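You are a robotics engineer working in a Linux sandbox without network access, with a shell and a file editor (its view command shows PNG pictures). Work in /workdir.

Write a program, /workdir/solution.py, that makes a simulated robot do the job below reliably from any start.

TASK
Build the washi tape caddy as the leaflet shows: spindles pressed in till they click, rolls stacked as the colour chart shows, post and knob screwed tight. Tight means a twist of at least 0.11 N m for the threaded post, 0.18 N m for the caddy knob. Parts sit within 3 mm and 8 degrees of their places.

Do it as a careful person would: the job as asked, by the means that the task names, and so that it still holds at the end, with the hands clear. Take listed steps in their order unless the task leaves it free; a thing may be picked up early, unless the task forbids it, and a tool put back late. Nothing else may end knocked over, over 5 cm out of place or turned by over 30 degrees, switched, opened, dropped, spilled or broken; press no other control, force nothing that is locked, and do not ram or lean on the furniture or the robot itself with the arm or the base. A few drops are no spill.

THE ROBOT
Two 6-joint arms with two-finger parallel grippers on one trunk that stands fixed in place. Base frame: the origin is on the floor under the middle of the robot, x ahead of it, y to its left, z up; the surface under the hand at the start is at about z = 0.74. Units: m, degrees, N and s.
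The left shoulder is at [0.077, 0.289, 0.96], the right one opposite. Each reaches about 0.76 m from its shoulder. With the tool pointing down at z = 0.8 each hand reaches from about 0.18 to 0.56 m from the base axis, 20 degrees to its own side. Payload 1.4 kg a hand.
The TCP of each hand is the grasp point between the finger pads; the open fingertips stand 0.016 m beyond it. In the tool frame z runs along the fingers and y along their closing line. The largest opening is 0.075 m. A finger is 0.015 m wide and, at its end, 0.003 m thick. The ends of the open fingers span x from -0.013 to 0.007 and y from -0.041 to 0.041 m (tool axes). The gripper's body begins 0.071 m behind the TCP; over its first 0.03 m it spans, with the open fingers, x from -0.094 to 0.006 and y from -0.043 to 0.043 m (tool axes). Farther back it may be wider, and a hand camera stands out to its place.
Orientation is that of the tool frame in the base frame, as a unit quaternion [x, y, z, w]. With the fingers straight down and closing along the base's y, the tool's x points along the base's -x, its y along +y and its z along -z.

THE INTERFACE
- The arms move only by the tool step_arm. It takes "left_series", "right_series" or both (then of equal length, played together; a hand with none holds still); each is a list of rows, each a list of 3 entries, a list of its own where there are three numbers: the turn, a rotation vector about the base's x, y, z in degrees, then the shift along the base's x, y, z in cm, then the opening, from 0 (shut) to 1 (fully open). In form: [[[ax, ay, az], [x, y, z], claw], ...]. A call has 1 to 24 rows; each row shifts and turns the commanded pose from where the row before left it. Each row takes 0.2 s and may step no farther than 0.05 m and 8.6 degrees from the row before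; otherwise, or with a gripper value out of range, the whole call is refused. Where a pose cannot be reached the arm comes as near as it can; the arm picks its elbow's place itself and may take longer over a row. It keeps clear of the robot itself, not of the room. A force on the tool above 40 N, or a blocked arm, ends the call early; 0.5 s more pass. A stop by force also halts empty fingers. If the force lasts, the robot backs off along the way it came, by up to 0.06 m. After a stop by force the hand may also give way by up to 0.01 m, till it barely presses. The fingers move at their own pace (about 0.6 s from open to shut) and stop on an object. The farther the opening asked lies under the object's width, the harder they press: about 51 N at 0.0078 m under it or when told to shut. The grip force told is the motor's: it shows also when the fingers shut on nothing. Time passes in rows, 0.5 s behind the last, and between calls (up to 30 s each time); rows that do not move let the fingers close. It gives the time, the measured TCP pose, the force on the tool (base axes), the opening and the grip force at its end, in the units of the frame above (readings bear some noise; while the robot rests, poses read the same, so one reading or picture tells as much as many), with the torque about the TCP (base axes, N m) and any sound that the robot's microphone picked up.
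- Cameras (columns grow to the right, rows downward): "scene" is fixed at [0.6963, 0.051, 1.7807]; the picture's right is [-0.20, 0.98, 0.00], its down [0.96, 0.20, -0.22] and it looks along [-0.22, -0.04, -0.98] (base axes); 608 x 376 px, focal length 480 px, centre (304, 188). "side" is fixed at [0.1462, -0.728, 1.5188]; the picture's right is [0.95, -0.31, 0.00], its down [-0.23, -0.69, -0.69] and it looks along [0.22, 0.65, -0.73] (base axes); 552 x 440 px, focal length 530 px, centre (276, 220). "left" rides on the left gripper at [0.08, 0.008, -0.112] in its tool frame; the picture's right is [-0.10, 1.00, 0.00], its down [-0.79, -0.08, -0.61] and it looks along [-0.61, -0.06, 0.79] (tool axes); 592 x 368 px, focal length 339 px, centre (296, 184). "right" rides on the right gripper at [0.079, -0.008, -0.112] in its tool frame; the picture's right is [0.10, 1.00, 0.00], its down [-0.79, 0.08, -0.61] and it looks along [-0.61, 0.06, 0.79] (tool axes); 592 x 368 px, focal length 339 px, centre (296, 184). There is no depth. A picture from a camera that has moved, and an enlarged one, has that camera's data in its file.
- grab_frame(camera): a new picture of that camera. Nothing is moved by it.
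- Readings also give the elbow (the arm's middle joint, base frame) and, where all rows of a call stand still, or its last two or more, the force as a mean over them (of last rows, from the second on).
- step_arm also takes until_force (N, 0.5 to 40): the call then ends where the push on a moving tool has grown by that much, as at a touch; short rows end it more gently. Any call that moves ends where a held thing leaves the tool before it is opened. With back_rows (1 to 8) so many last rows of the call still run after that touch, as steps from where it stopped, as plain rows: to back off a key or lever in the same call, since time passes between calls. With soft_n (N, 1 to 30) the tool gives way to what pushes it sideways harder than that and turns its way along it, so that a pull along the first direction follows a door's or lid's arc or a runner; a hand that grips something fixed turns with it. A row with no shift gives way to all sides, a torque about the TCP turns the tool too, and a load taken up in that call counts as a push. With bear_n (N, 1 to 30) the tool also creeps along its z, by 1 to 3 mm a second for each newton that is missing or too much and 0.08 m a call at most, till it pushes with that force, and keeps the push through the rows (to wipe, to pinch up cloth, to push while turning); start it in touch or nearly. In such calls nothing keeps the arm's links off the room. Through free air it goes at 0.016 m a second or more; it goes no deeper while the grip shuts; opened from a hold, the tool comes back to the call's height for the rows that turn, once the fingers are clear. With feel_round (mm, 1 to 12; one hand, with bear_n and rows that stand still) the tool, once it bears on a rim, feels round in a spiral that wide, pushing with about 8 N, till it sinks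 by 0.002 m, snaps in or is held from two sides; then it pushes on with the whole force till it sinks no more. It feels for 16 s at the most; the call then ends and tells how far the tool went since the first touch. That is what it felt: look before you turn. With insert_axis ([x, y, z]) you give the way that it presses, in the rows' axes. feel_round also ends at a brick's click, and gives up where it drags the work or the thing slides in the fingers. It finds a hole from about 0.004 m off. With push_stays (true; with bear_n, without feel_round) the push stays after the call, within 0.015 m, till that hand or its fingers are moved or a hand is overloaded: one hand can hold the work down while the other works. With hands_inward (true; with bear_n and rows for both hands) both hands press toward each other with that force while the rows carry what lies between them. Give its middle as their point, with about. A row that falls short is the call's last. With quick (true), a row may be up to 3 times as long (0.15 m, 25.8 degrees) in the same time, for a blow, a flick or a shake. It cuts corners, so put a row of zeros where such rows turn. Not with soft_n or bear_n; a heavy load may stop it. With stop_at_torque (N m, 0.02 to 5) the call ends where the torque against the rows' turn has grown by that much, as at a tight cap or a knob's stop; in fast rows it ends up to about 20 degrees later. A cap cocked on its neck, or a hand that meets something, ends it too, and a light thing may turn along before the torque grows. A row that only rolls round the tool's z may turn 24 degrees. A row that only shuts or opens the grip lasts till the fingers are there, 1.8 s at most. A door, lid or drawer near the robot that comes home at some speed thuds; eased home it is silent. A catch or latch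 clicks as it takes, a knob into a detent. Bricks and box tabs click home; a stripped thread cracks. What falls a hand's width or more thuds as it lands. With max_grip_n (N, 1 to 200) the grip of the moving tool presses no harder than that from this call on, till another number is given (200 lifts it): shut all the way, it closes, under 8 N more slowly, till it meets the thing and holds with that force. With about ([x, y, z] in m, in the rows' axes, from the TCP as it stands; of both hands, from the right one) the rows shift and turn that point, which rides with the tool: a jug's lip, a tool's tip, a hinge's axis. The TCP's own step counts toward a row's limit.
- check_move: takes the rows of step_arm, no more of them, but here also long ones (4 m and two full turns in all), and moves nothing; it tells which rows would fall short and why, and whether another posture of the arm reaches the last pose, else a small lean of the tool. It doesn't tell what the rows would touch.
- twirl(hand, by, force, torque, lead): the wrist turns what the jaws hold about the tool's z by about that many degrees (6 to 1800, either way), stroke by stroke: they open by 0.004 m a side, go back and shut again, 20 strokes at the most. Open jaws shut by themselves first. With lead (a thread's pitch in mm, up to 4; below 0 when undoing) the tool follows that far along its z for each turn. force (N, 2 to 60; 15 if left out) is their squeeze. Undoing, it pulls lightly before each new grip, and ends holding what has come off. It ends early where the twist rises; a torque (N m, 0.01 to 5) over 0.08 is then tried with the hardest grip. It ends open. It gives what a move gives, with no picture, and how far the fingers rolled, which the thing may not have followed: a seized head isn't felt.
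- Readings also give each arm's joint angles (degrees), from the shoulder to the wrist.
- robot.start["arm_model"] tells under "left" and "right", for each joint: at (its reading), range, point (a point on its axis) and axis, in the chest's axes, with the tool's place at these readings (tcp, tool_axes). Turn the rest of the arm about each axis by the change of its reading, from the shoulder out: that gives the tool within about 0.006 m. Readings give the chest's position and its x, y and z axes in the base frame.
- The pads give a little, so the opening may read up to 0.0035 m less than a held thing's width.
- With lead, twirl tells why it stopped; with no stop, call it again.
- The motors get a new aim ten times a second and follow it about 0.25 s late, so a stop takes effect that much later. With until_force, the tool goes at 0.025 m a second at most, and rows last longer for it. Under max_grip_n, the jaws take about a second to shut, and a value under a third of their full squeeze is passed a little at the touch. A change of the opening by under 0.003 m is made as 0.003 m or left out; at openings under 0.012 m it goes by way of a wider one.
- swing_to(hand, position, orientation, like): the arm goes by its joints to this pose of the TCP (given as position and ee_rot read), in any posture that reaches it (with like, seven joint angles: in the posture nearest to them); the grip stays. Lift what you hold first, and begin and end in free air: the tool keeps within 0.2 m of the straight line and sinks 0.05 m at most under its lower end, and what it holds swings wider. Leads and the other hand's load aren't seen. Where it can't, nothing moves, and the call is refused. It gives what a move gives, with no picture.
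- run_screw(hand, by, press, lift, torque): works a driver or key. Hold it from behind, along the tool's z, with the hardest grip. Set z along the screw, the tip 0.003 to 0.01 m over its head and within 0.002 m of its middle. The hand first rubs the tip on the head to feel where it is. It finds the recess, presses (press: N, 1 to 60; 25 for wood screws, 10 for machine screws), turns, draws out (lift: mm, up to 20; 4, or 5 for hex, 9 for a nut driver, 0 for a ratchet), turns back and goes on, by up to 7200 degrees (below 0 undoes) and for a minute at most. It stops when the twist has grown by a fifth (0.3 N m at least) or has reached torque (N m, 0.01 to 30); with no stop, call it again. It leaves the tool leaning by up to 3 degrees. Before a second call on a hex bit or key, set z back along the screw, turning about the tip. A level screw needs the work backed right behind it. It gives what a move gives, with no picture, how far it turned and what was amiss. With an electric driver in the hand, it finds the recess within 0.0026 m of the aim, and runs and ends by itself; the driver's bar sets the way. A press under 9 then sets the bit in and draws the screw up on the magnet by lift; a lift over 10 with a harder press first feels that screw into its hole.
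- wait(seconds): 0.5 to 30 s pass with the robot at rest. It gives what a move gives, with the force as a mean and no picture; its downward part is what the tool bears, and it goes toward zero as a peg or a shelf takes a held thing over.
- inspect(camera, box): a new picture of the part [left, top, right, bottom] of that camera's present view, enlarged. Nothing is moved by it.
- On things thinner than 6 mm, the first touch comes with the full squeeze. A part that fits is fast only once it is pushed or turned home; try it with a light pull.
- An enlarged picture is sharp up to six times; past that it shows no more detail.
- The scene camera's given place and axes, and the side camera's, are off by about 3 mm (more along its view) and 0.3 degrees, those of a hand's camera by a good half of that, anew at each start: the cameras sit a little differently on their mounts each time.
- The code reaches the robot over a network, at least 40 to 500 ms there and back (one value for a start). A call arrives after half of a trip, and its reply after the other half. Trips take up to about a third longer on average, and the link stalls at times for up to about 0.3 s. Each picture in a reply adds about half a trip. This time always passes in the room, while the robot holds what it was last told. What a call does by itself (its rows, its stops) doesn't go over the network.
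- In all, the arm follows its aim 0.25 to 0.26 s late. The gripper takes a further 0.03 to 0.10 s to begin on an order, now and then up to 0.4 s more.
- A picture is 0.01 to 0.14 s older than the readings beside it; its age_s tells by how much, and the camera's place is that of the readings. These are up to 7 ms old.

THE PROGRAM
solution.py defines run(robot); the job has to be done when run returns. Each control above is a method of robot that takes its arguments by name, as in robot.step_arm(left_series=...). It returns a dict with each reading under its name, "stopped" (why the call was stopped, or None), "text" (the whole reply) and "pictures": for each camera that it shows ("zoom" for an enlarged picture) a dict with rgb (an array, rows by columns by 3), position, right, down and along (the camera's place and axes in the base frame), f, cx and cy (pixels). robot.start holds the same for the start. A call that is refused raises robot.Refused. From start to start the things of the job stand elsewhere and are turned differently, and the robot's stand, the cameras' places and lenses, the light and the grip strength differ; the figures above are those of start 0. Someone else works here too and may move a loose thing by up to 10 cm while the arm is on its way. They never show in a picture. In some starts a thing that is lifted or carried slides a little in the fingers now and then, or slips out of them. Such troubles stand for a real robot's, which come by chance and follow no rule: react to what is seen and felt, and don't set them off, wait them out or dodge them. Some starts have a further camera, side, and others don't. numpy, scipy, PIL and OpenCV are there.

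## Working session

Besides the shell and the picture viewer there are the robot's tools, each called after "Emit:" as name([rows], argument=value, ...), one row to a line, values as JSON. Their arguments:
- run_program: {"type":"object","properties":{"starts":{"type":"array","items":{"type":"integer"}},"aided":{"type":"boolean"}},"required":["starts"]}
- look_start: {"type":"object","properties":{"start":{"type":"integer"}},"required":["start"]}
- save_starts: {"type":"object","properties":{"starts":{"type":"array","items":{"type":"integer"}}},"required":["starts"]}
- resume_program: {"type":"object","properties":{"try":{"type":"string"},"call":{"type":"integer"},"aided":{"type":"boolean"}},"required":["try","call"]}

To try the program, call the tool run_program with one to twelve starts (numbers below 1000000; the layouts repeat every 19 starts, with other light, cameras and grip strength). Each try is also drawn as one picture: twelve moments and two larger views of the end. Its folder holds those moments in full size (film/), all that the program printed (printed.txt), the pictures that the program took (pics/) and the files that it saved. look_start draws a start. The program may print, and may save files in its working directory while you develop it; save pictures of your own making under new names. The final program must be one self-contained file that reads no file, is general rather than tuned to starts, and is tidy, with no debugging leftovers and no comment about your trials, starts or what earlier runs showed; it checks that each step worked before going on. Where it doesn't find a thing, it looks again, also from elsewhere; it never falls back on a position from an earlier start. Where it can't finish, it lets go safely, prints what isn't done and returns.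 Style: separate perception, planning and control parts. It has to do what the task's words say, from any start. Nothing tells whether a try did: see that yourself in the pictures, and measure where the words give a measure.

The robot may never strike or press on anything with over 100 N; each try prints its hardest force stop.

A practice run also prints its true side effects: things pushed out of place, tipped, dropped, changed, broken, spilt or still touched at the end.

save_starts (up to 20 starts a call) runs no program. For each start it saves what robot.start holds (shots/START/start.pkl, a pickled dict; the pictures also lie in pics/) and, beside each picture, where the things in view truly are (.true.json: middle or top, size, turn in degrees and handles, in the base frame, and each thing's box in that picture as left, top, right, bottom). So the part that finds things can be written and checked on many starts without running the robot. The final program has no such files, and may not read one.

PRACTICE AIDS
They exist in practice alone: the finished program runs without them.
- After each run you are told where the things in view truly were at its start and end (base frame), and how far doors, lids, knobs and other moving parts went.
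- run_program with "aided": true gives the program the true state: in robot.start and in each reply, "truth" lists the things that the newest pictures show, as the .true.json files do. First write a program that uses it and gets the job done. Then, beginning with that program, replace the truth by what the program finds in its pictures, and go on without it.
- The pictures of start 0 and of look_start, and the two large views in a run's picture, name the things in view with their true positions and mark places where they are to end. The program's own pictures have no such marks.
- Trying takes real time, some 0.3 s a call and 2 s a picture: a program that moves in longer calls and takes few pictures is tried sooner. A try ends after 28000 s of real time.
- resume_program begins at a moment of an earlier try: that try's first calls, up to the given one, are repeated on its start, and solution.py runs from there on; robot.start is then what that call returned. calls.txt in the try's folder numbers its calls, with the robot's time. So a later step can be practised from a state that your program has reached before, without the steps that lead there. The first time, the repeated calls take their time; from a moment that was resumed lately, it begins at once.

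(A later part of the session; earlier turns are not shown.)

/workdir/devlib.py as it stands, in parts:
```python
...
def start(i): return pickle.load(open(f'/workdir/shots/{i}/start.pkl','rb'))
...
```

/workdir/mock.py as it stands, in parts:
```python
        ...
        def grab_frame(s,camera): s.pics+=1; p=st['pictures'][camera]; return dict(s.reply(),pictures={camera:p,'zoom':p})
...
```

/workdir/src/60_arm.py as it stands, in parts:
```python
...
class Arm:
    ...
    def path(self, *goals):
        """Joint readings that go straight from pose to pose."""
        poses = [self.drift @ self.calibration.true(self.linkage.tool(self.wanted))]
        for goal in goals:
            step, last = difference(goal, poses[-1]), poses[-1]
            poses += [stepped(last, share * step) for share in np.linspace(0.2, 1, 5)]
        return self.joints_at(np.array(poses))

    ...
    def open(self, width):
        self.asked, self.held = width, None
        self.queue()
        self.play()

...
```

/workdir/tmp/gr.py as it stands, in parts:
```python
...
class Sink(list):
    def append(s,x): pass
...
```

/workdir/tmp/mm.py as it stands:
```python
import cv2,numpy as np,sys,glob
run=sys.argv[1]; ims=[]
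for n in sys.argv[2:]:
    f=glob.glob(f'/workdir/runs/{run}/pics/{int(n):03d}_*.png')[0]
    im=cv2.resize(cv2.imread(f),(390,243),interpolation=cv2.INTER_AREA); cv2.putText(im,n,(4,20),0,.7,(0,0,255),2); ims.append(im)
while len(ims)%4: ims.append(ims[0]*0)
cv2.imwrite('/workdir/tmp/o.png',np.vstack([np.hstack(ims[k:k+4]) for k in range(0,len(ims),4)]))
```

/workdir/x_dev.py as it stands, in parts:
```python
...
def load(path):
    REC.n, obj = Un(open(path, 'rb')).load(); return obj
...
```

View /workdir/tmp/o.png

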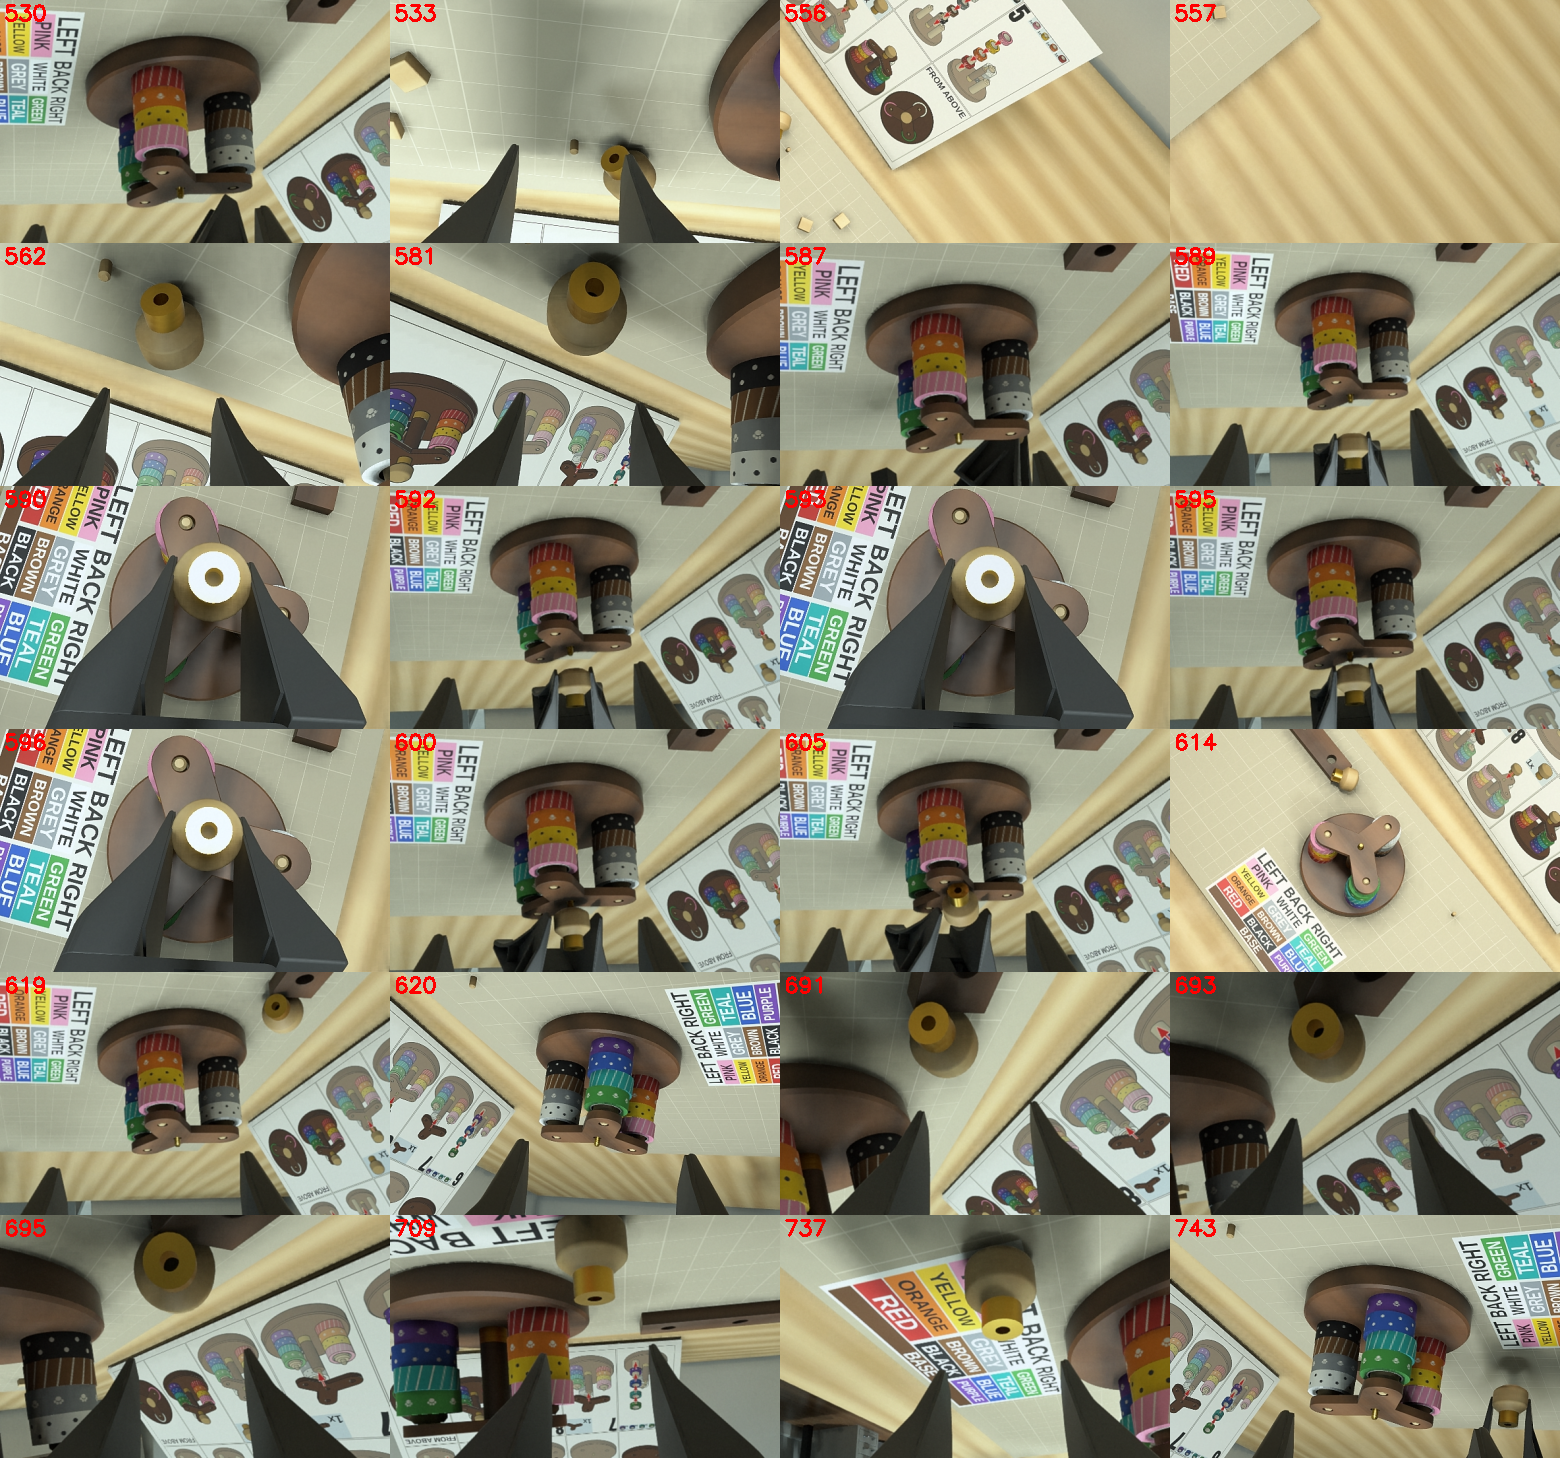

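```bash
cd /workdir; ls runs/033_start105/pics | awk -F_ '$1>=470 && $1<534' | grep png | tr '\n' ' '; echo;  ls runs/033_start106/pics | awk -F_ '$1>=540 && $1<680' | grep png | tr '\n' ' '; python tmp/mm.py 033_start105 $(ls runs/033_start105/pics | awk -F_ '$1>=486 && $1<534' | grep png | cut -c1-3 | tail -24)
```

```text
472_zoom.png 476_zoom.png 478_zoom.png 479_zoom.png 481_zoom.png 482_zoom.png 486_zoom.png 487_zoom.png 489_zoom.png 494_zoom.png 497_zoom.png 498_zoom.png 500_zoom.png 501_zoom.png 505_zoom.png 506_zoom.png 508_right.png 513_zoom.png 515_zoom.png 516_right.png 518_zoom.png 519_right.png 522_zoom.png 523_right.png 525_zoom.png 526_right.png 530_zoom.png 531_right.png 533_zoom.png 
544_zoom.png 546_zoom.png 547_zoom.png 550_zoom.png 551_zoom.png 555_zoom.png 556_zoom.png 559_zoom.png 563_zoom.png 565_zoom.png 566_zoom.png 568_zoom.png 569_zoom.png 573_zoom.png 574_zoom.png 576_right.png 580_zoom.png 582_zoom.png 583_right.png 586_zoom.png 587_right.png 589_zoom.png 590_right.png 592_zoom.png 593_right.png 597_zoom.png 598_right.png 600_zoom.png 605_zoom.png 606_zoom.png 607_zoom.png 608_zoom.png 609_zoom.png 610_zoom.png 611_zoom.png 612_zoom.png 613_zoom.png 614_zoom.png 618_zoom.png 624_zoom.png 626_zoom.png 627_zoom.png 629_zoom.png 630_right.png 632_zoom.png 633_right.png 637_zoom.png 642_zoom.png 647_zoom.png 653_zoom.png 658_zoom.png 663_zoom.png 668_zoom.png 674_zoom.png 679_zoom.png 
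```

View /workdir/tmp/o.png

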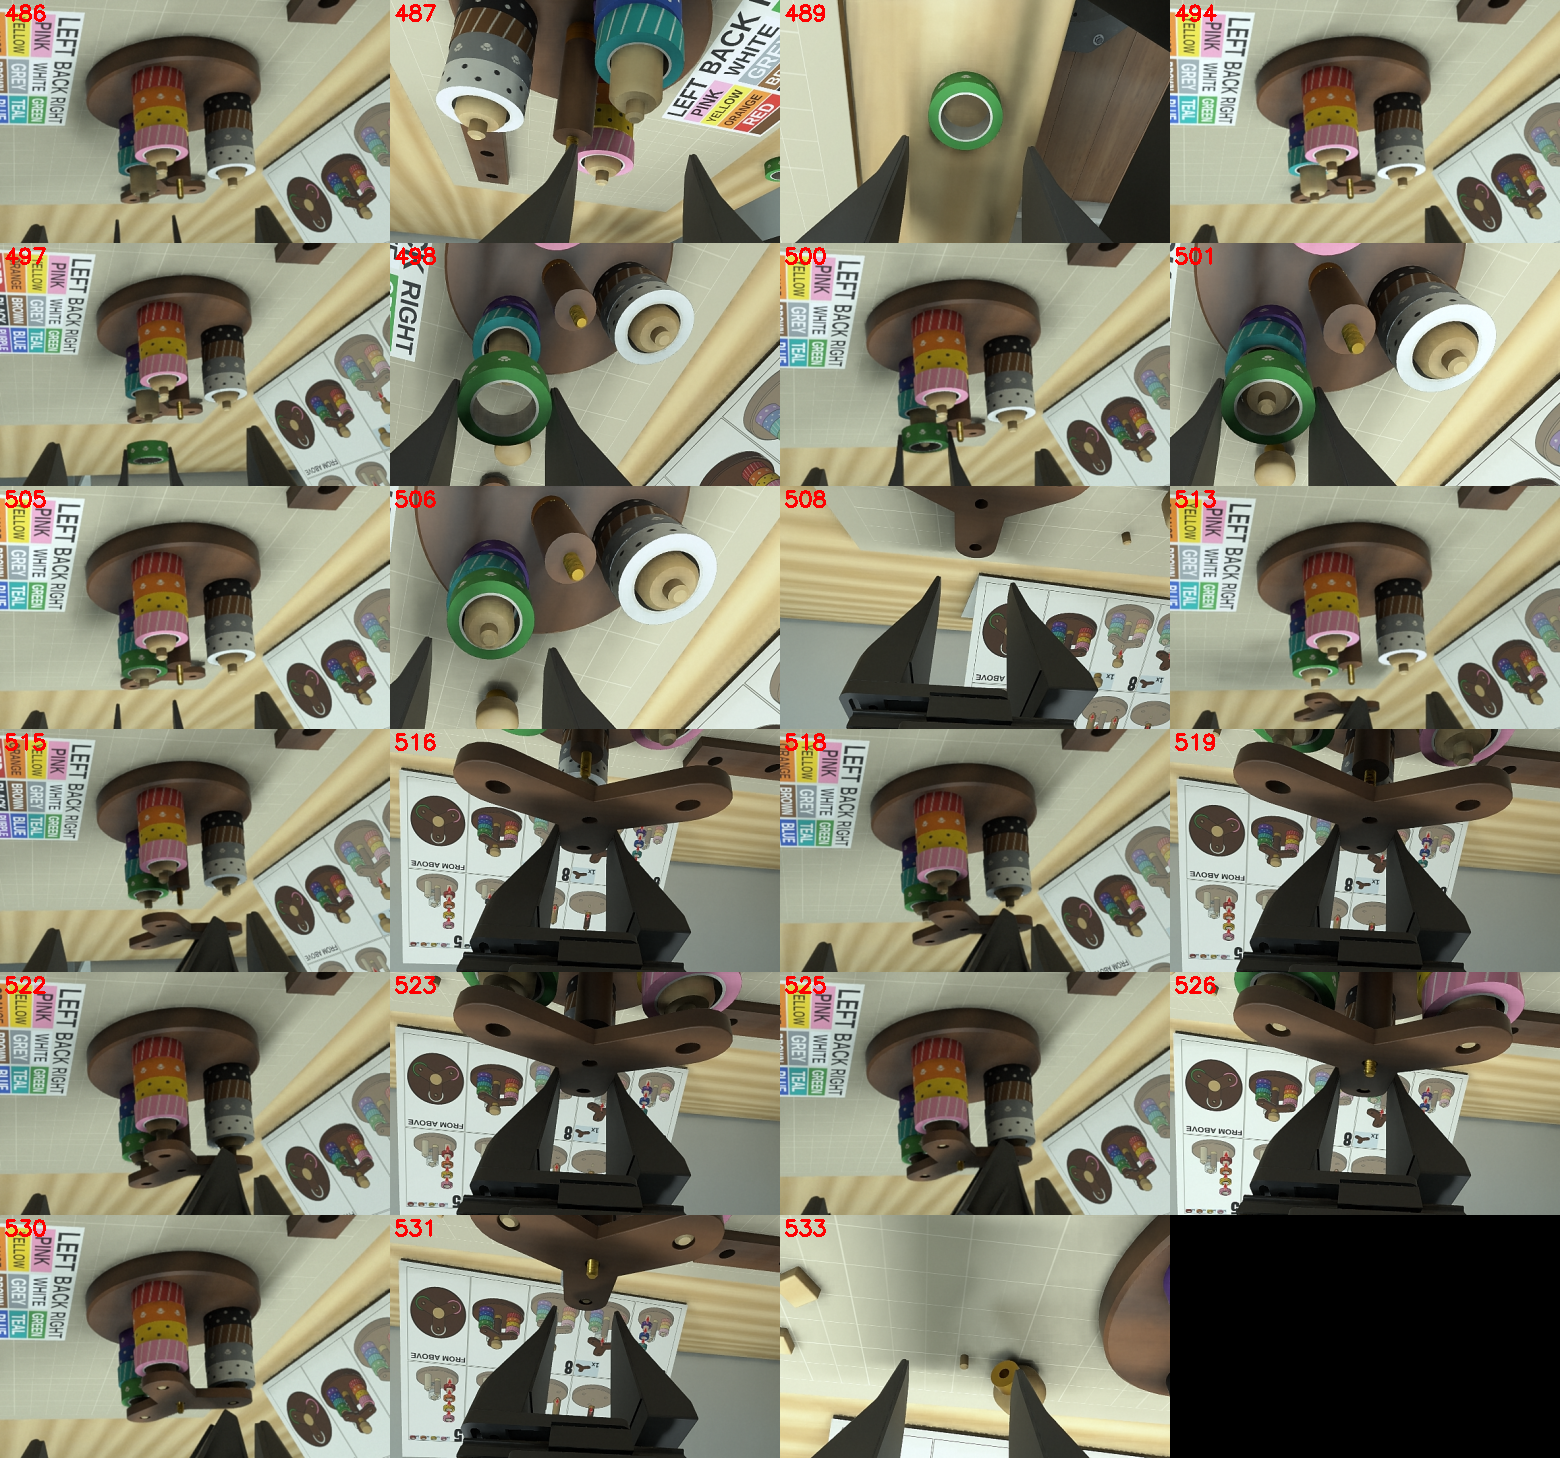

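```bash
cd /workdir; cat > tmp/pc.py <<'E'
import sys,glob,os
run=sys.argv[1]; calls=[l.split() for l in open(f'/workdir/runs/{run}/calls.txt')]
cs=[c for c in calls if c[3] in('inspect','grab_frame')]
ps=sorted(int(os.path.basename(f).split('_')[0]) for f in glob.glob(f'/workdir/runs/{run}/pics/*.png') if not os.path.basename(f).startswith('000'))
print(len(cs),len(ps))
m=dict(zip([c[0] for c in cs],ps))
for c in calls[int(sys.argv[2])-1:int(sys.argv[3])]: print(' '.join(c)[:100],m.get(c[0],''))
E
python tmp/pc.py 033_start105 468 500; head -3 runs/033_start105/calls.txt; cat x_9.py x_10.py; cat x_dev.py | head -80
```

```text
331 331
468 834.8 s step_arm 
469 834.9 s inspect 515
470 835.9 s grab_frame 516
471 838.4 s step_arm 
472 838.5 s inspect 518
473 839.4 s grab_frame 519
474 842.4 s step_arm 
475 842.5 s inspect 522
476 843.4 s grab_frame 523
477 846.3 s step_arm 
478 846.4 s inspect 525
479 847.1 s grab_frame 526
480 849.0 s step_arm 
481 850.7 s step_arm 
482 852.0 s step_arm 
483 852.1 s inspect 530
484 852.8 s grab_frame 531
485 855.5 s step_arm 
486 855.6 s inspect 533
487 858.1 s step_arm 
488 862.8 s step_arm 
489 868.3 s step_arm 
490 869.7 s step_arm 
491 869.9 s inspect 538
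492 871.1 s inspect 539
493 871.3 s inspect 540
494 871.5 s inspect 541
495 871.6 s inspect 542
496 871.8 s inspect 543
497 872.0 s inspect 544
498 872.3 s inspect 545
499 872.5 s inspect 546
500 872.7 s inspect 547
1 4.2 s step_arm
2 8.0 s step_arm
3 8.2 s inspect
def experiment(robot):
    J = load(PATH); J.steps[COUNT:] = []; J.steps[0].failures = []; J.troubles = (Mishap, robot.Refused, ValueError, LookupError)
    J.work(); J.withdraw()
PATH, COUNT = '/workdir/runs/029_start74/ck_3.pkl', 1
# ---------------- dev harness
import pickle, io, traceback, time, os, sys
np.set_printoptions(precision=2, suppress=True, linewidth=200)
SHAPES = {s.name: s for s in (MAT, CHART, BASE, RACK, PLATE, ROLL, POST, SPINDLE, KNOB, BENCH, LEAFLET)}
class Rec:
    def __init__(s, robot, first=0):
        s.robot, s.start, s.Refused, s.log, s.n = robot, robot.start, robot.Refused, [('start', {}, s.pack(robot.start))], first
    def pack(s, r):
        r = dict(r); r['pictures'] = {k: dict(p, rgb=cv2.imencode('.png', np.ascontiguousarray(p['rgb']), [cv2.IMWRITE_PNG_COMPRESSION, 1])[1]) for k, p in (r.get('pictures') or {}).items()}; return r
    def __getattr__(s, name):
        def f(**a):
            s.n += 1; r = getattr(s.robot, name)(**a); s.log.append((name, a, s.pack(r)))
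            extra = [l for l in r['text'].split('\n') if not l.startswith(('time', 'left_', 'right_', 'chest', 'left joints', 'right joints'))]
            if name not in ('grab_frame', 'inspect') and (extra or r['stopped']): LOG.write(f'   [{s.n}] {r["stopped"]} {extra}\n')
            return r
        return f
LOG = io.StringIO(); REC = None
def fmt(w):
    if isinstance(w, Fit): return f'sup={w.support:.2f}/{w.seen} d={dif(w.motion @ frame(apply(inverse(w.motion), w.pivot)), frame(apply(inverse(w.motion), w.pivot)))} sd={np.sqrt(np.diag(w.covariance)) / UN}'
    if isinstance(w, float): return f'{w:.4g}'
    return str(w)
UN = np.r_[[DEG] * 3, [MM] * 3]
def dif(a, b): return difference(a, b) / UN
def note(*words): LOG.write(f'[{REC.n if REC else 0}] ' + ' '.join(map(fmt, words)) + '\n')
class Pk(pickle.Pickler):
    def persistent_id(s, o):
        if isinstance(o, Rec): return 'robot'
        if isinstance(o, Shape) and SHAPES.get(o.name) is o: return o.name
    def reducer_override(s, o):
        if isinstance(o, type) and globals().get(o.__name__) is o and o.__module__ == Pk.__module__: return eval, (f'__import__("builtins").DEVG["{o.__name__}"]',)
        return NotImplemented
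class Un(pickle.Unpickler):
    def persistent_load(s, i): return REC if i == 'robot' else SHAPES[i]
import builtins; builtins.DEVG = globals()
def ckpt(obj, name):
    if getattr(REC.robot, 'replay', False) is not True:
        Pk(open(f'ck_{name}.pkl', 'wb')).dump((REC.n, obj))
    note('CKPT', name, 'cpu', time.process_time())
def load(path):
    REC.n, obj = Un(open(path, 'rb')).load(); return obj
_run = run
def run(robot):
    global REC
    REC = Rec(robot)
    try: experiment(REC)
    except Exception: print(traceback.format_exc()[-900:])
    finally:
        if getattr(robot, 'replay', False) is not True:
            pickle.dump(REC.log, open('record.pkl', 'wb')); open('notes.txt', 'w').write(LOG.getvalue())
        print('calls', REC.n, 'cpu', round(time.process_time()))
```

```bash
cd /workdir; python tmp/pc.py 033_start105 455 468; cat > solution.py <<'E'
def run(robot):
    robot.grab_frame(camera="scene")
    try: robot.grab_frame(camera="side")
    except Exception as e: print(e)
    robot.grab_frame(camera="left")
    robot.grab_frame(camera="right")
    print(robot.start["right_position"], robot.start["right_ee_rot"])
E
python - <<'E'
import json
for n in ('506_zoom','508_right','516_right','533_zoom'): print(json.load(open(f'/workdir/runs/033_start105/pics/{n}.json')))
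E
```

```text
331 331
455 815.1 s inspect 501
456 817.2 s step_arm 
457 818.2 s step_arm 
458 819.7 s step_arm 
459 819.8 s inspect 505
460 820.6 s inspect 506
461 825.1 s step_arm 
462 825.2 s grab_frame 508
463 827.0 s step_arm 
464 828.0 s step_arm 
465 829.6 s step_arm 
466 831.2 s step_arm 
467 831.3 s inspect 513
468 834.8 s step_arm 
{'position': [0.4521, -0.0341, 0.9839], 'right': [0.9592, 0.2782, -0.0502], 'down': [0.2519, -0.7603, 0.5987], 'along': [0.1284, -0.5869, -0.7994], 'f': 568.9, 'cx': 150.6, 'cy': 308.6, 'age_s': 0.039}
{'position': [0.4272, -0.3292, 0.8649], 'right': [-0.0858, 0.9958, -0.0302], 'down': [0.3477, 0.0583, 0.9358], 'along': [0.9337, 0.0698, -0.3512], 'f': 339.3, 'cx': 296.0, 'cy': 184.0, 'age_s': 0.024}
{'position': [0.387, -0.0815, 0.931], 'right': [-0.1099, 0.9927, -0.0494], 'down': [0.3433, 0.0846, 0.9354], 'along': [0.9327, 0.0859, -0.3501], 'f': 339.3, 'cx': 296.0, 'cy': 184.0, 'age_s': 0.031}
{'position': [0.3908, -0.2221, 0.9039], 'right': [-0.0994, 0.9949, -0.0164], 'down': [0.5692, 0.0704, 0.8192], 'along': [0.8162, 0.0721, -0.5733], 'f': 543.5, 'cx': 274.6, 'cy': 294.8, 'age_s': 0.031}
```

Emit:
resume_program(try="033_start105", call=461)

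```text
start 105: the program ran to its end; ended at 826 s after 4 calls; force stops 0; side effects: none; picture: runs/034_start105/film.png
truly, at the start (base frame, m): black washi roll middle [0.402, 0.28, 0.756], turned -91.0 degrees; brown washi roll middle [0.433, -0.227, 0.756], turned -45.0 degrees; grey washi roll middle [0.367, -0.283, 0.756], turned 67.0 degrees; white washi roll middle [0.404, -0.38, 0.756], turned -11.0 degrees; red washi roll middle [0.251, -0.021, 0.747], turned 176.0 degrees; orange washi roll middle [0.311, 0.122, 0.756], turned 8.0 degrees; yellow washi roll middle [0.519, 0.25, 0.756], turned 88.0 degrees; pink washi roll middle [0.243, -0.348, 0.747], turned 57.0 degrees; purple washi roll middle [0.273, -0.099, 0.747], turned 137.0 degrees; blue washi roll middle [0.348, -0.443, 0.753], turned -100.0 degrees; teal washi roll middle [0.253, 0.221, 0.747], turned 111.0 degrees; green washi roll middle [0.237, 0.082, 0.747], turned -34.0 degrees; three-armed plate middle [0.539, -0.32, 0.761], turned -90.0 degrees; threaded post middle [0.56, -0.205, 0.79], turned 90.0 degrees; spindle middle [0.342, 0.269, 0.76], turned 5.0 degrees; spindle middle [0.468, 0.076, 0.76], turned -17.0 degrees
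truly, at the end (base frame, m): black washi roll middle [0.535, -0.068, 0.774], turned -38.0 degrees; brown washi roll middle [0.534, -0.068, 0.789], turned -4.0 degrees; grey washi roll middle [0.534, -0.068, 0.804], turned 120.0 degrees; white washi roll middle [0.534, -0.068, 0.819], turned 21.0 degrees; red washi roll middle [0.467, -0.029, 0.774], turned -134.0 degrees; orange washi roll middle [0.467, -0.031, 0.789], turned -10.0 degrees; yellow washi roll middle [0.468, -0.031, 0.804], turned 58.0 degrees; pink washi roll middle [0.466, -0.029, 0.819], turned 58.0 degrees; purple washi roll middle [0.469, -0.108, 0.774], turned 88.0 degrees; blue washi roll middle [0.468, -0.11, 0.789], turned -84.0 degrees; teal washi roll middle [0.466, -0.107, 0.804], turned 133.0 degrees; green washi roll middle [0.468, -0.108, 0.819], turned 157.0 degrees; three-armed plate middle [0.539, -0.32, 0.761], turned -90.0 degrees; threaded post middle [0.489, -0.069, 0.808], turned 112.0 degrees; spindle middle [0.534, -0.068, 0.799], turned -102.0 degrees; spindle middle [0.468, -0.109, 0.799], turned -175.0 degrees
[0.553, -0.3203, 0.8111] [0.003, 0.962, 0.011, 0.272]
```

Emit:
resume_program(try="033_start105", call=466)

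```text
start 105: the program ran to its end; ended at 832 s after 4 calls; force stops 0; side effects: caddy top is still touched; picture: runs/035_start105/film.png
truly, at the start (base frame, m): black washi roll middle [0.402, 0.28, 0.756], turned -91.0 degrees; brown washi roll middle [0.433, -0.227, 0.756], turned -45.0 degrees; grey washi roll middle [0.367, -0.283, 0.756], turned 67.0 degrees; white washi roll middle [0.404, -0.38, 0.756], turned -11.0 degrees; red washi roll middle [0.251, -0.021, 0.747], turned 176.0 degrees; orange washi roll middle [0.311, 0.122, 0.756], turned 8.0 degrees; yellow washi roll middle [0.519, 0.25, 0.756], turned 88.0 degrees; pink washi roll middle [0.243, -0.348, 0.747], turned 57.0 degrees; purple washi roll middle [0.273, -0.099, 0.747], turned 137.0 degrees; blue washi roll middle [0.348, -0.443, 0.753], turned -100.0 degrees; teal washi roll middle [0.253, 0.221, 0.747], turned 111.0 degrees; green washi roll middle [0.237, 0.082, 0.747], turned -34.0 degrees; three-armed plate middle [0.539, -0.32, 0.761], turned -90.0 degrees; threaded post middle [0.56, -0.205, 0.79], turned 90.0 degrees; spindle middle [0.342, 0.269, 0.76], turned 5.0 degrees; spindle middle [0.468, 0.076, 0.76], turned -17.0 degrees
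truly, at the end (base frame, m): black washi roll middle [0.535, -0.068, 0.774], turned -38.0 degrees; brown washi roll middle [0.534, -0.068, 0.789], turned -4.0 degrees; grey washi roll middle [0.534, -0.068, 0.804], turned 120.0 degrees; white washi roll middle [0.534, -0.068, 0.819], turned 21.0 degrees; red washi roll middle [0.467, -0.029, 0.774], turned -134.0 degrees; orange washi roll middle [0.467, -0.031, 0.789], turned -10.0 degrees; yellow washi roll middle [0.468, -0.031, 0.804], turned 58.0 degrees; pink washi roll middle [0.466, -0.029, 0.819], turned 58.0 degrees; purple washi roll middle [0.469, -0.108, 0.774], turned 88.0 degrees; blue washi roll middle [0.468, -0.11, 0.789], turned -84.0 degrees; teal washi roll middle [0.466, -0.107, 0.804], turned 133.0 degrees; green washi roll middle [0.468, -0.108, 0.819], turned 157.0 degrees; three-armed plate middle [0.539, -0.32, 0.803], turned -90.0 degrees; threaded post middle [0.489, -0.069, 0.808], turned 112.0 degrees; spindle middle [0.534, -0.068, 0.799], turned -102.0 degrees; spindle middle [0.468, -0.109, 0.799], turned -175.0 degrees
[0.557, -0.3206, 0.8052] [-0.002, 0.96, 0.011, 0.281]
```

Emit:
resume_program(try="033_start105", call=468)

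```text
start 105: the program ran to its end; ended at 836 s after 4 calls; force stops 0; side effects: caddy top is still touched; picture: runs/036_start105/film.png
truly, at the start (base frame, m): black washi roll middle [0.402, 0.28, 0.756], turned -91.0 degrees; brown washi roll middle [0.433, -0.227, 0.756], turned -45.0 degrees; grey washi roll middle [0.367, -0.283, 0.756], turned 67.0 degrees; white washi roll middle [0.404, -0.38, 0.756], turned -11.0 degrees; red washi roll middle [0.251, -0.021, 0.747], turned 176.0 degrees; orange washi roll middle [0.311, 0.122, 0.756], turned 8.0 degrees; yellow washi roll middle [0.519, 0.25, 0.756], turned 88.0 degrees; pink washi roll middle [0.243, -0.348, 0.747], turned 57.0 degrees; purple washi roll middle [0.273, -0.099, 0.747], turned 137.0 degrees; blue washi roll middle [0.348, -0.443, 0.753], turned -100.0 degrees; teal washi roll middle [0.253, 0.221, 0.747], turned 111.0 degrees; green washi roll middle [0.237, 0.082, 0.747], turned -34.0 degrees; three-armed plate middle [0.539, -0.32, 0.761], turned -90.0 degrees; threaded post middle [0.56, -0.205, 0.79], turned 90.0 degrees; spindle middle [0.342, 0.269, 0.76], turned 5.0 degrees; spindle middle [0.468, 0.076, 0.76], turned -17.0 degrees
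truly, at the end (base frame, m): black washi roll middle [0.535, -0.068, 0.774], turned -38.0 degrees; brown washi roll middle [0.534, -0.068, 0.789], turned -4.0 degrees; grey washi roll middle [0.534, -0.068, 0.804], turned 120.0 degrees; white washi roll middle [0.534, -0.068, 0.819], turned 21.0 degrees; red washi roll middle [0.467, -0.029, 0.774], turned -134.0 degrees; orange washi roll middle [0.467, -0.031, 0.789], turned -10.0 degrees; yellow washi roll middle [0.468, -0.031, 0.804], turned 58.0 degrees; pink washi roll middle [0.466, -0.029, 0.819], turned 58.0 degrees; purple washi roll middle [0.469, -0.108, 0.774], turned 88.0 degrees; blue washi roll middle [0.468, -0.11, 0.789], turned -84.0 degrees; teal washi roll middle [0.466, -0.107, 0.804], turned 133.0 degrees; green washi roll middle [0.468, -0.108, 0.819], turned 157.0 degrees; three-armed plate middle [0.494, -0.065, 0.875], turned -89.0 degrees; threaded post middle [0.489, -0.069, 0.808], turned 112.0 degrees; spindle middle [0.534, -0.068, 0.799], turned -102.0 degrees; spindle middle [0.468, -0.109, 0.799], turned -175.0 degrees
[0.5126, -0.0708, 0.8772] [-0.012, 0.962, 0.005, 0.274]
```

```bash
cd /workdir; cp tmp/final_033.py solution.py; ls runs/034_start105/pics runs/035_start105/pics; python - <<'E'
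import cv2,numpy as np,glob
rows=[]
for r in ('034','035','036'):
    fs=sorted(glob.glob(f'/workdir/runs/{r}_start105/pics/*.png'))
    get=lambda k:cv2.imread([f for f in fs if f.endswith(k+'.png')][-1])
    s=get('scene'); h,w=s.shape[:2]
    row=[cv2.resize(s[int(.25*h):int(.85*h),int(.4*w):int(.85*w)],(500,400),interpolation=cv2.INTER_CUBIC)]
    s=get('side'); row.append(cv2.resize(s,(500,400),interpolation=cv2.INTER_CUBIC))
    row.append(cv2.resize(get('left'),(600,400)))
    rows.append(np.hstack(row))
cv2.imwrite('/workdir/tmp/o.png',np.vstack(rows))
E
```

```text
runs/034_start105/pics:
509_scene.json
509_scene.png
510_side.json
510_side.png
511_left.json
511_left.png
512_right.json
512_right.png

runs/035_start105/pics:
516_scene.json
516_scene.png
517_side.json
517_side.png
518_left.json
518_left.png
519_right.json
519_right.png
```

View /workdir/tmp/o.png

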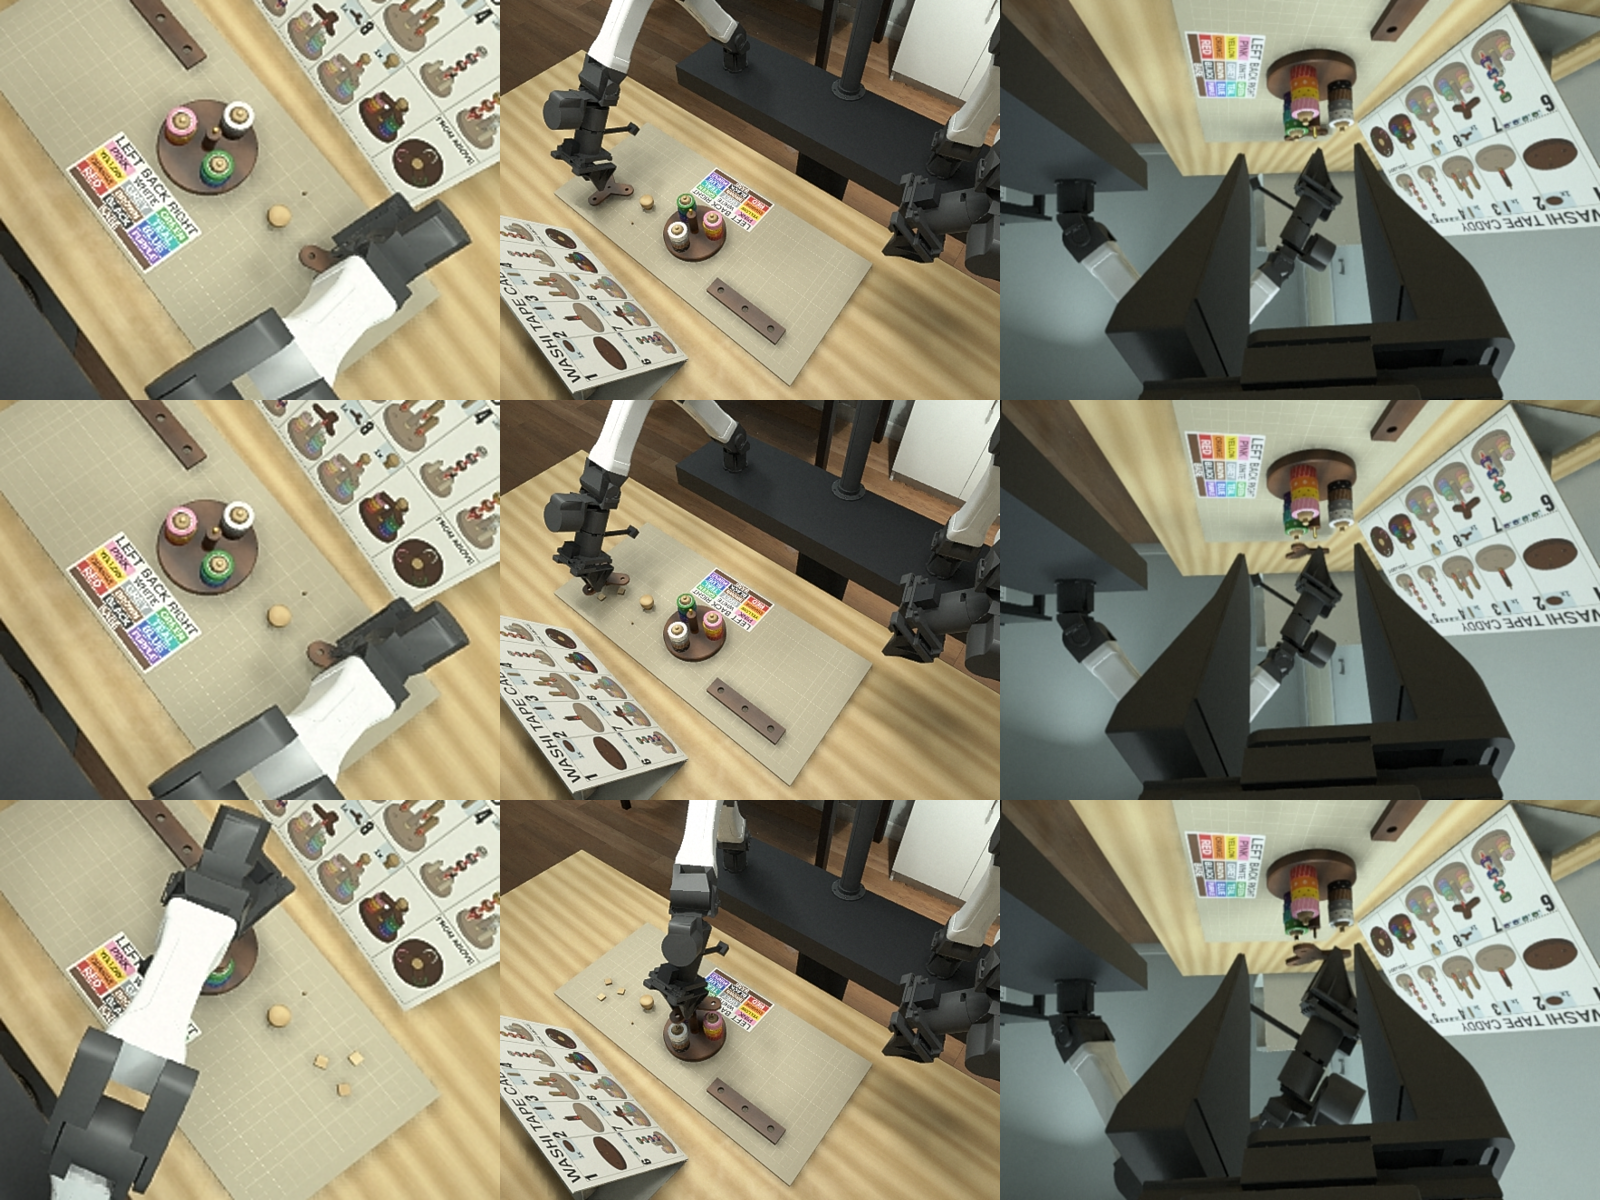

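```bash
cd /workdir; python tmp/mm.py 033_start106 597 598 600 618 624 626 627 629; cat > solution.py <<'E'
def run(robot):
    robot.grab_frame(camera="scene")
    robot.grab_frame(camera="side")
    print(robot.start["right_position"], robot.start["right_ee_rot"], robot.start["text"][-300:])
E
```

```text
(no output)
```

View /workdir/tmp/o.png

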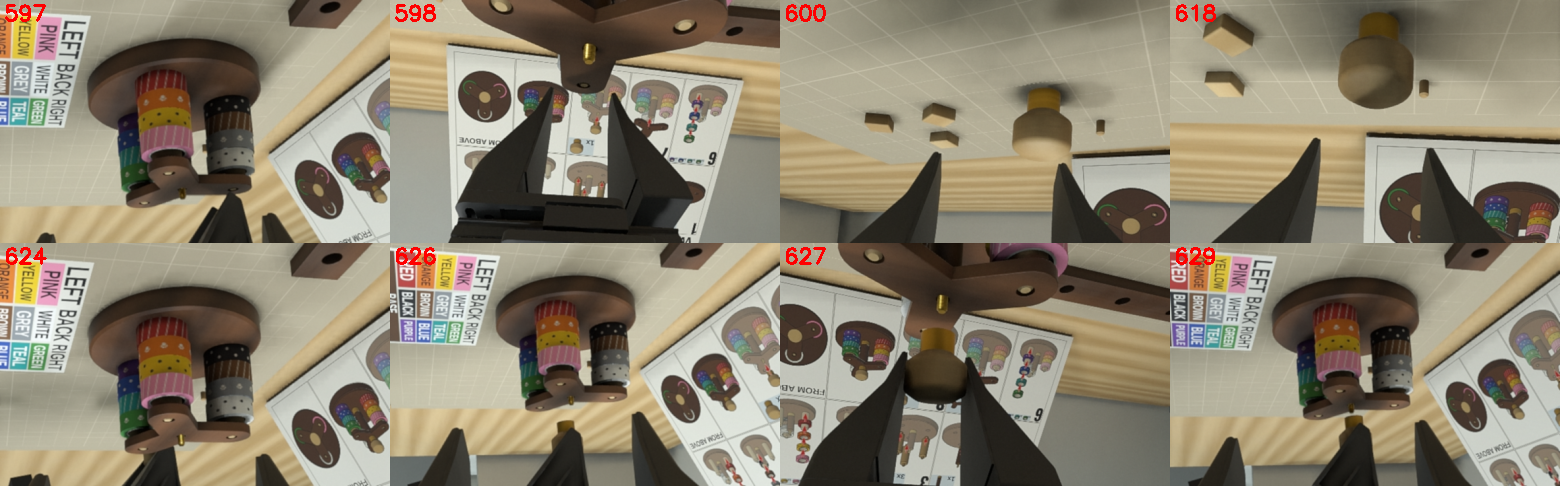

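Emit:
resume_program(try="033_start105", call=484)

```text
start 105: the program ran to its end; ended at 853 s after 2 calls; force stops 0; side effects: none; picture: runs/037_start105/film.png
truly, at the start (base frame, m): black washi roll middle [0.402, 0.28, 0.756], turned -91.0 degrees; brown washi roll middle [0.433, -0.227, 0.756], turned -45.0 degrees; grey washi roll middle [0.367, -0.283, 0.756], turned 67.0 degrees; white washi roll middle [0.404, -0.38, 0.756], turned -11.0 degrees; red washi roll middle [0.251, -0.021, 0.747], turned 176.0 degrees; orange washi roll middle [0.311, 0.122, 0.756], turned 8.0 degrees; yellow washi roll middle [0.519, 0.25, 0.756], turned 88.0 degrees; pink washi roll middle [0.243, -0.348, 0.747], turned 57.0 degrees; purple washi roll middle [0.273, -0.099, 0.747], turned 137.0 degrees; blue washi roll middle [0.348, -0.443, 0.753], turned -100.0 degrees; teal washi roll middle [0.253, 0.221, 0.747], turned 111.0 degrees; green washi roll middle [0.237, 0.082, 0.747], turned -34.0 degrees; three-armed plate middle [0.539, -0.32, 0.761], turned -90.0 degrees; threaded post middle [0.56, -0.205, 0.79], turned 90.0 degrees; spindle middle [0.342, 0.269, 0.76], turned 5.0 degrees; spindle middle [0.468, 0.076, 0.76], turned -17.0 degrees
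truly, at the end (base frame, m): black washi roll middle [0.535, -0.068, 0.774], turned -38.0 degrees; brown washi roll middle [0.534, -0.068, 0.789], turned -4.0 degrees; grey washi roll middle [0.534, -0.068, 0.804], turned 120.0 degrees; white washi roll middle [0.534, -0.068, 0.819], turned 21.0 degrees; red washi roll middle [0.467, -0.029, 0.774], turned -134.0 degrees; orange washi roll middle [0.467, -0.031, 0.789], turned -10.0 degrees; yellow washi roll middle [0.468, -0.031, 0.804], turned 58.0 degrees; pink washi roll middle [0.466, -0.029, 0.819], turned 58.0 degrees; purple washi roll middle [0.469, -0.108, 0.774], turned 88.0 degrees; blue washi roll middle [0.468, -0.11, 0.789], turned -84.0 degrees; teal washi roll middle [0.466, -0.107, 0.804], turned 133.0 degrees; green washi roll middle [0.468, -0.108, 0.819], turned 156.0 degrees; three-armed plate middle [0.501, -0.069, 0.837], turned -89.0 degrees; threaded post middle [0.489, -0.069, 0.808], turned 112.0 degrees; spindle middle [0.534, -0.068, 0.799], turned -102.0 degrees; spindle middle [0.468, -0.108, 0.799], turned -175.0 degrees
[0.5193, -0.0743, 0.8647] [-0.01, 0.961, 0.0, 0.276] taken
```

Emit:
resume_program(try="033_start105", call=485)

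```text
start 105: the program ran to its end; ended at 856 s after 2 calls; force stops 0; side effects: none; picture: runs/038_start105/film.png
truly, at the start (base frame, m): black washi roll middle [0.402, 0.28, 0.756], turned -91.0 degrees; brown washi roll middle [0.433, -0.227, 0.756], turned -45.0 degrees; grey washi roll middle [0.367, -0.283, 0.756], turned 67.0 degrees; white washi roll middle [0.404, -0.38, 0.756], turned -11.0 degrees; red washi roll middle [0.251, -0.021, 0.747], turned 176.0 degrees; orange washi roll middle [0.311, 0.122, 0.756], turned 8.0 degrees; yellow washi roll middle [0.519, 0.25, 0.756], turned 88.0 degrees; pink washi roll middle [0.243, -0.348, 0.747], turned 57.0 degrees; purple washi roll middle [0.273, -0.099, 0.747], turned 137.0 degrees; blue washi roll middle [0.348, -0.443, 0.753], turned -100.0 degrees; teal washi roll middle [0.253, 0.221, 0.747], turned 111.0 degrees; green washi roll middle [0.237, 0.082, 0.747], turned -34.0 degrees; three-armed plate middle [0.539, -0.32, 0.761], turned -90.0 degrees; threaded post middle [0.56, -0.205, 0.79], turned 90.0 degrees; spindle middle [0.342, 0.269, 0.76], turned 5.0 degrees; spindle middle [0.468, 0.076, 0.76], turned -17.0 degrees
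truly, at the end (base frame, m): black washi roll middle [0.535, -0.068, 0.774], turned -38.0 degrees; brown washi roll middle [0.534, -0.068, 0.789], turned -4.0 degrees; grey washi roll middle [0.534, -0.068, 0.804], turned 120.0 degrees; white washi roll middle [0.534, -0.068, 0.819], turned 21.0 degrees; red washi roll middle [0.467, -0.029, 0.774], turned -134.0 degrees; orange washi roll middle [0.467, -0.031, 0.789], turned -10.0 degrees; yellow washi roll middle [0.468, -0.031, 0.804], turned 58.0 degrees; pink washi roll middle [0.466, -0.029, 0.819], turned 58.0 degrees; purple washi roll middle [0.469, -0.108, 0.774], turned 88.0 degrees; blue washi roll middle [0.468, -0.11, 0.789], turned -84.0 degrees; teal washi roll middle [0.466, -0.107, 0.804], turned 133.0 degrees; green washi roll middle [0.468, -0.108, 0.819], turned 156.0 degrees; three-armed plate middle [0.501, -0.069, 0.837], turned -89.0 degrees; threaded post middle [0.489, -0.069, 0.808], turned 112.0 degrees; spindle middle [0.534, -0.068, 0.799], turned -102.0 degrees; spindle middle [0.468, -0.108, 0.799], turned -175.0 degrees
[0.499, -0.2131, 0.8203] [-0.002, 0.989, 0.008, 0.15] idth: 0.0437
right_grasp_force: 0.0
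right_joint angles: [11.1, 39.3, 0.0, 88.1, 35.5, 92.4, 10.5]
right_elbow: [0.244, -0.264, 1.1641]
right joints allow a turn about the tool's z of: [110.0, -130.0]
chest position: [0.0, -0.0001, 0.96]
chest axes: [[1.0, 0.0, 0.0], [0.0, 1.0, 0.0], [0.0, 0.0, 1.0]]
```

```bash
cd /workdir; cp tmp/final_033.py solution.py; python - <<'E'
import cv2,numpy as np,glob
rows=[]
for r in ('037','038'):
    fs=sorted(glob.glob(f'/workdir/runs/{r}_start105/pics/*.png'))
    get=lambda k:cv2.imread([f for f in fs if f.endswith(k+'.png')][-1])
    s=get('scene'); h,w=s.shape[:2]
    row=[cv2.resize(s[int(.25*h):int(.85*h),int(.4*w):int(.85*w)],(500,400),interpolation=cv2.INTER_CUBIC)]
    s=get('side'); h,w=s.shape[:2]; row.append(cv2.resize(s[int(.25*h):int(.75*h),int(.1*w):int(.6*w)],(500,400),interpolation=cv2.INTER_CUBIC))
    rows.append(np.hstack(row))
cv2.imwrite('/workdir/tmp/o.png',np.vstack(rows))
E
sed -n 365,400p src/20_geometry.py; grep -n "def lookalikes" -B1 -A12 src/20_geometry.py
```

```text
    @property
    def tipped(self):
        return self.slant > 1.5 * DEG

    @property
    def lookalikes(self):
        """The other ways in which the part may lie and look much the same: end for end."""
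        return [self.at(self.pose @ frame(Z * POST_HEIGHT, turn(X * np.pi)))] * (self.shape in (SPINDLE, POST))

    @property
    def face(self):
        """Points where the part shows its own colour."""
        if self.shape is ROLL:
            ring = 17.3 * MM * around(np.arange(24) * 15 * DEG)
            return apply(self.pose, ring + Z * (ROLL_HEIGHT if self.axis[2] > 0 else 0))
        return apply(self.pose, self.shape.skin(6 * MM) * 0.7 + self.shape.middle * 0.3)

    def at(self, pose):
        return Part(self.shape, pose, self.colour)

    def hides(self, points, eye):
        sight = unit(points - eye)
        near = np.linalg.norm(np.cross(self.middle - eye, sight), axis=1) < self.shape.extent
        hidden = np.zeros(len(points), bool)
        if near.any():
            local = inverse(self.pose)
            hidden[near] = self.shape.hides(apply(local, points[near]), apply(local, eye))
        return hidden

    def gap(self, points):
        return self.shape.gap(apply(inverse(self.pose), points))


def bounds(parts, margin):
    """The corners of a box round some parts."""
370-    @property
371:    def lookalikes(self):
372-        """The other ways in which the part may lie and look much the same: end for end."""
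373-        return [self.at(self.pose @ frame(Z * POST_HEIGHT, turn(X * np.pi)))] * (self.shape in (SPINDLE, POST))
374-
375-    @property
376-    def face(self):
377-        """Points where the part shows its own colour."""
378-        if self.shape is ROLL:
379-            ring = 17.3 * MM * around(np.arange(24) * 15 * DEG)
380-            return apply(self.pose, ring + Z * (ROLL_HEIGHT if self.axis[2] > 0 else 0))
381-        return apply(self.pose, self.shape.skin(6 * MM) * 0.7 + self.shape.middle * 0.3)
382-
383-    def at(self, pose):
```

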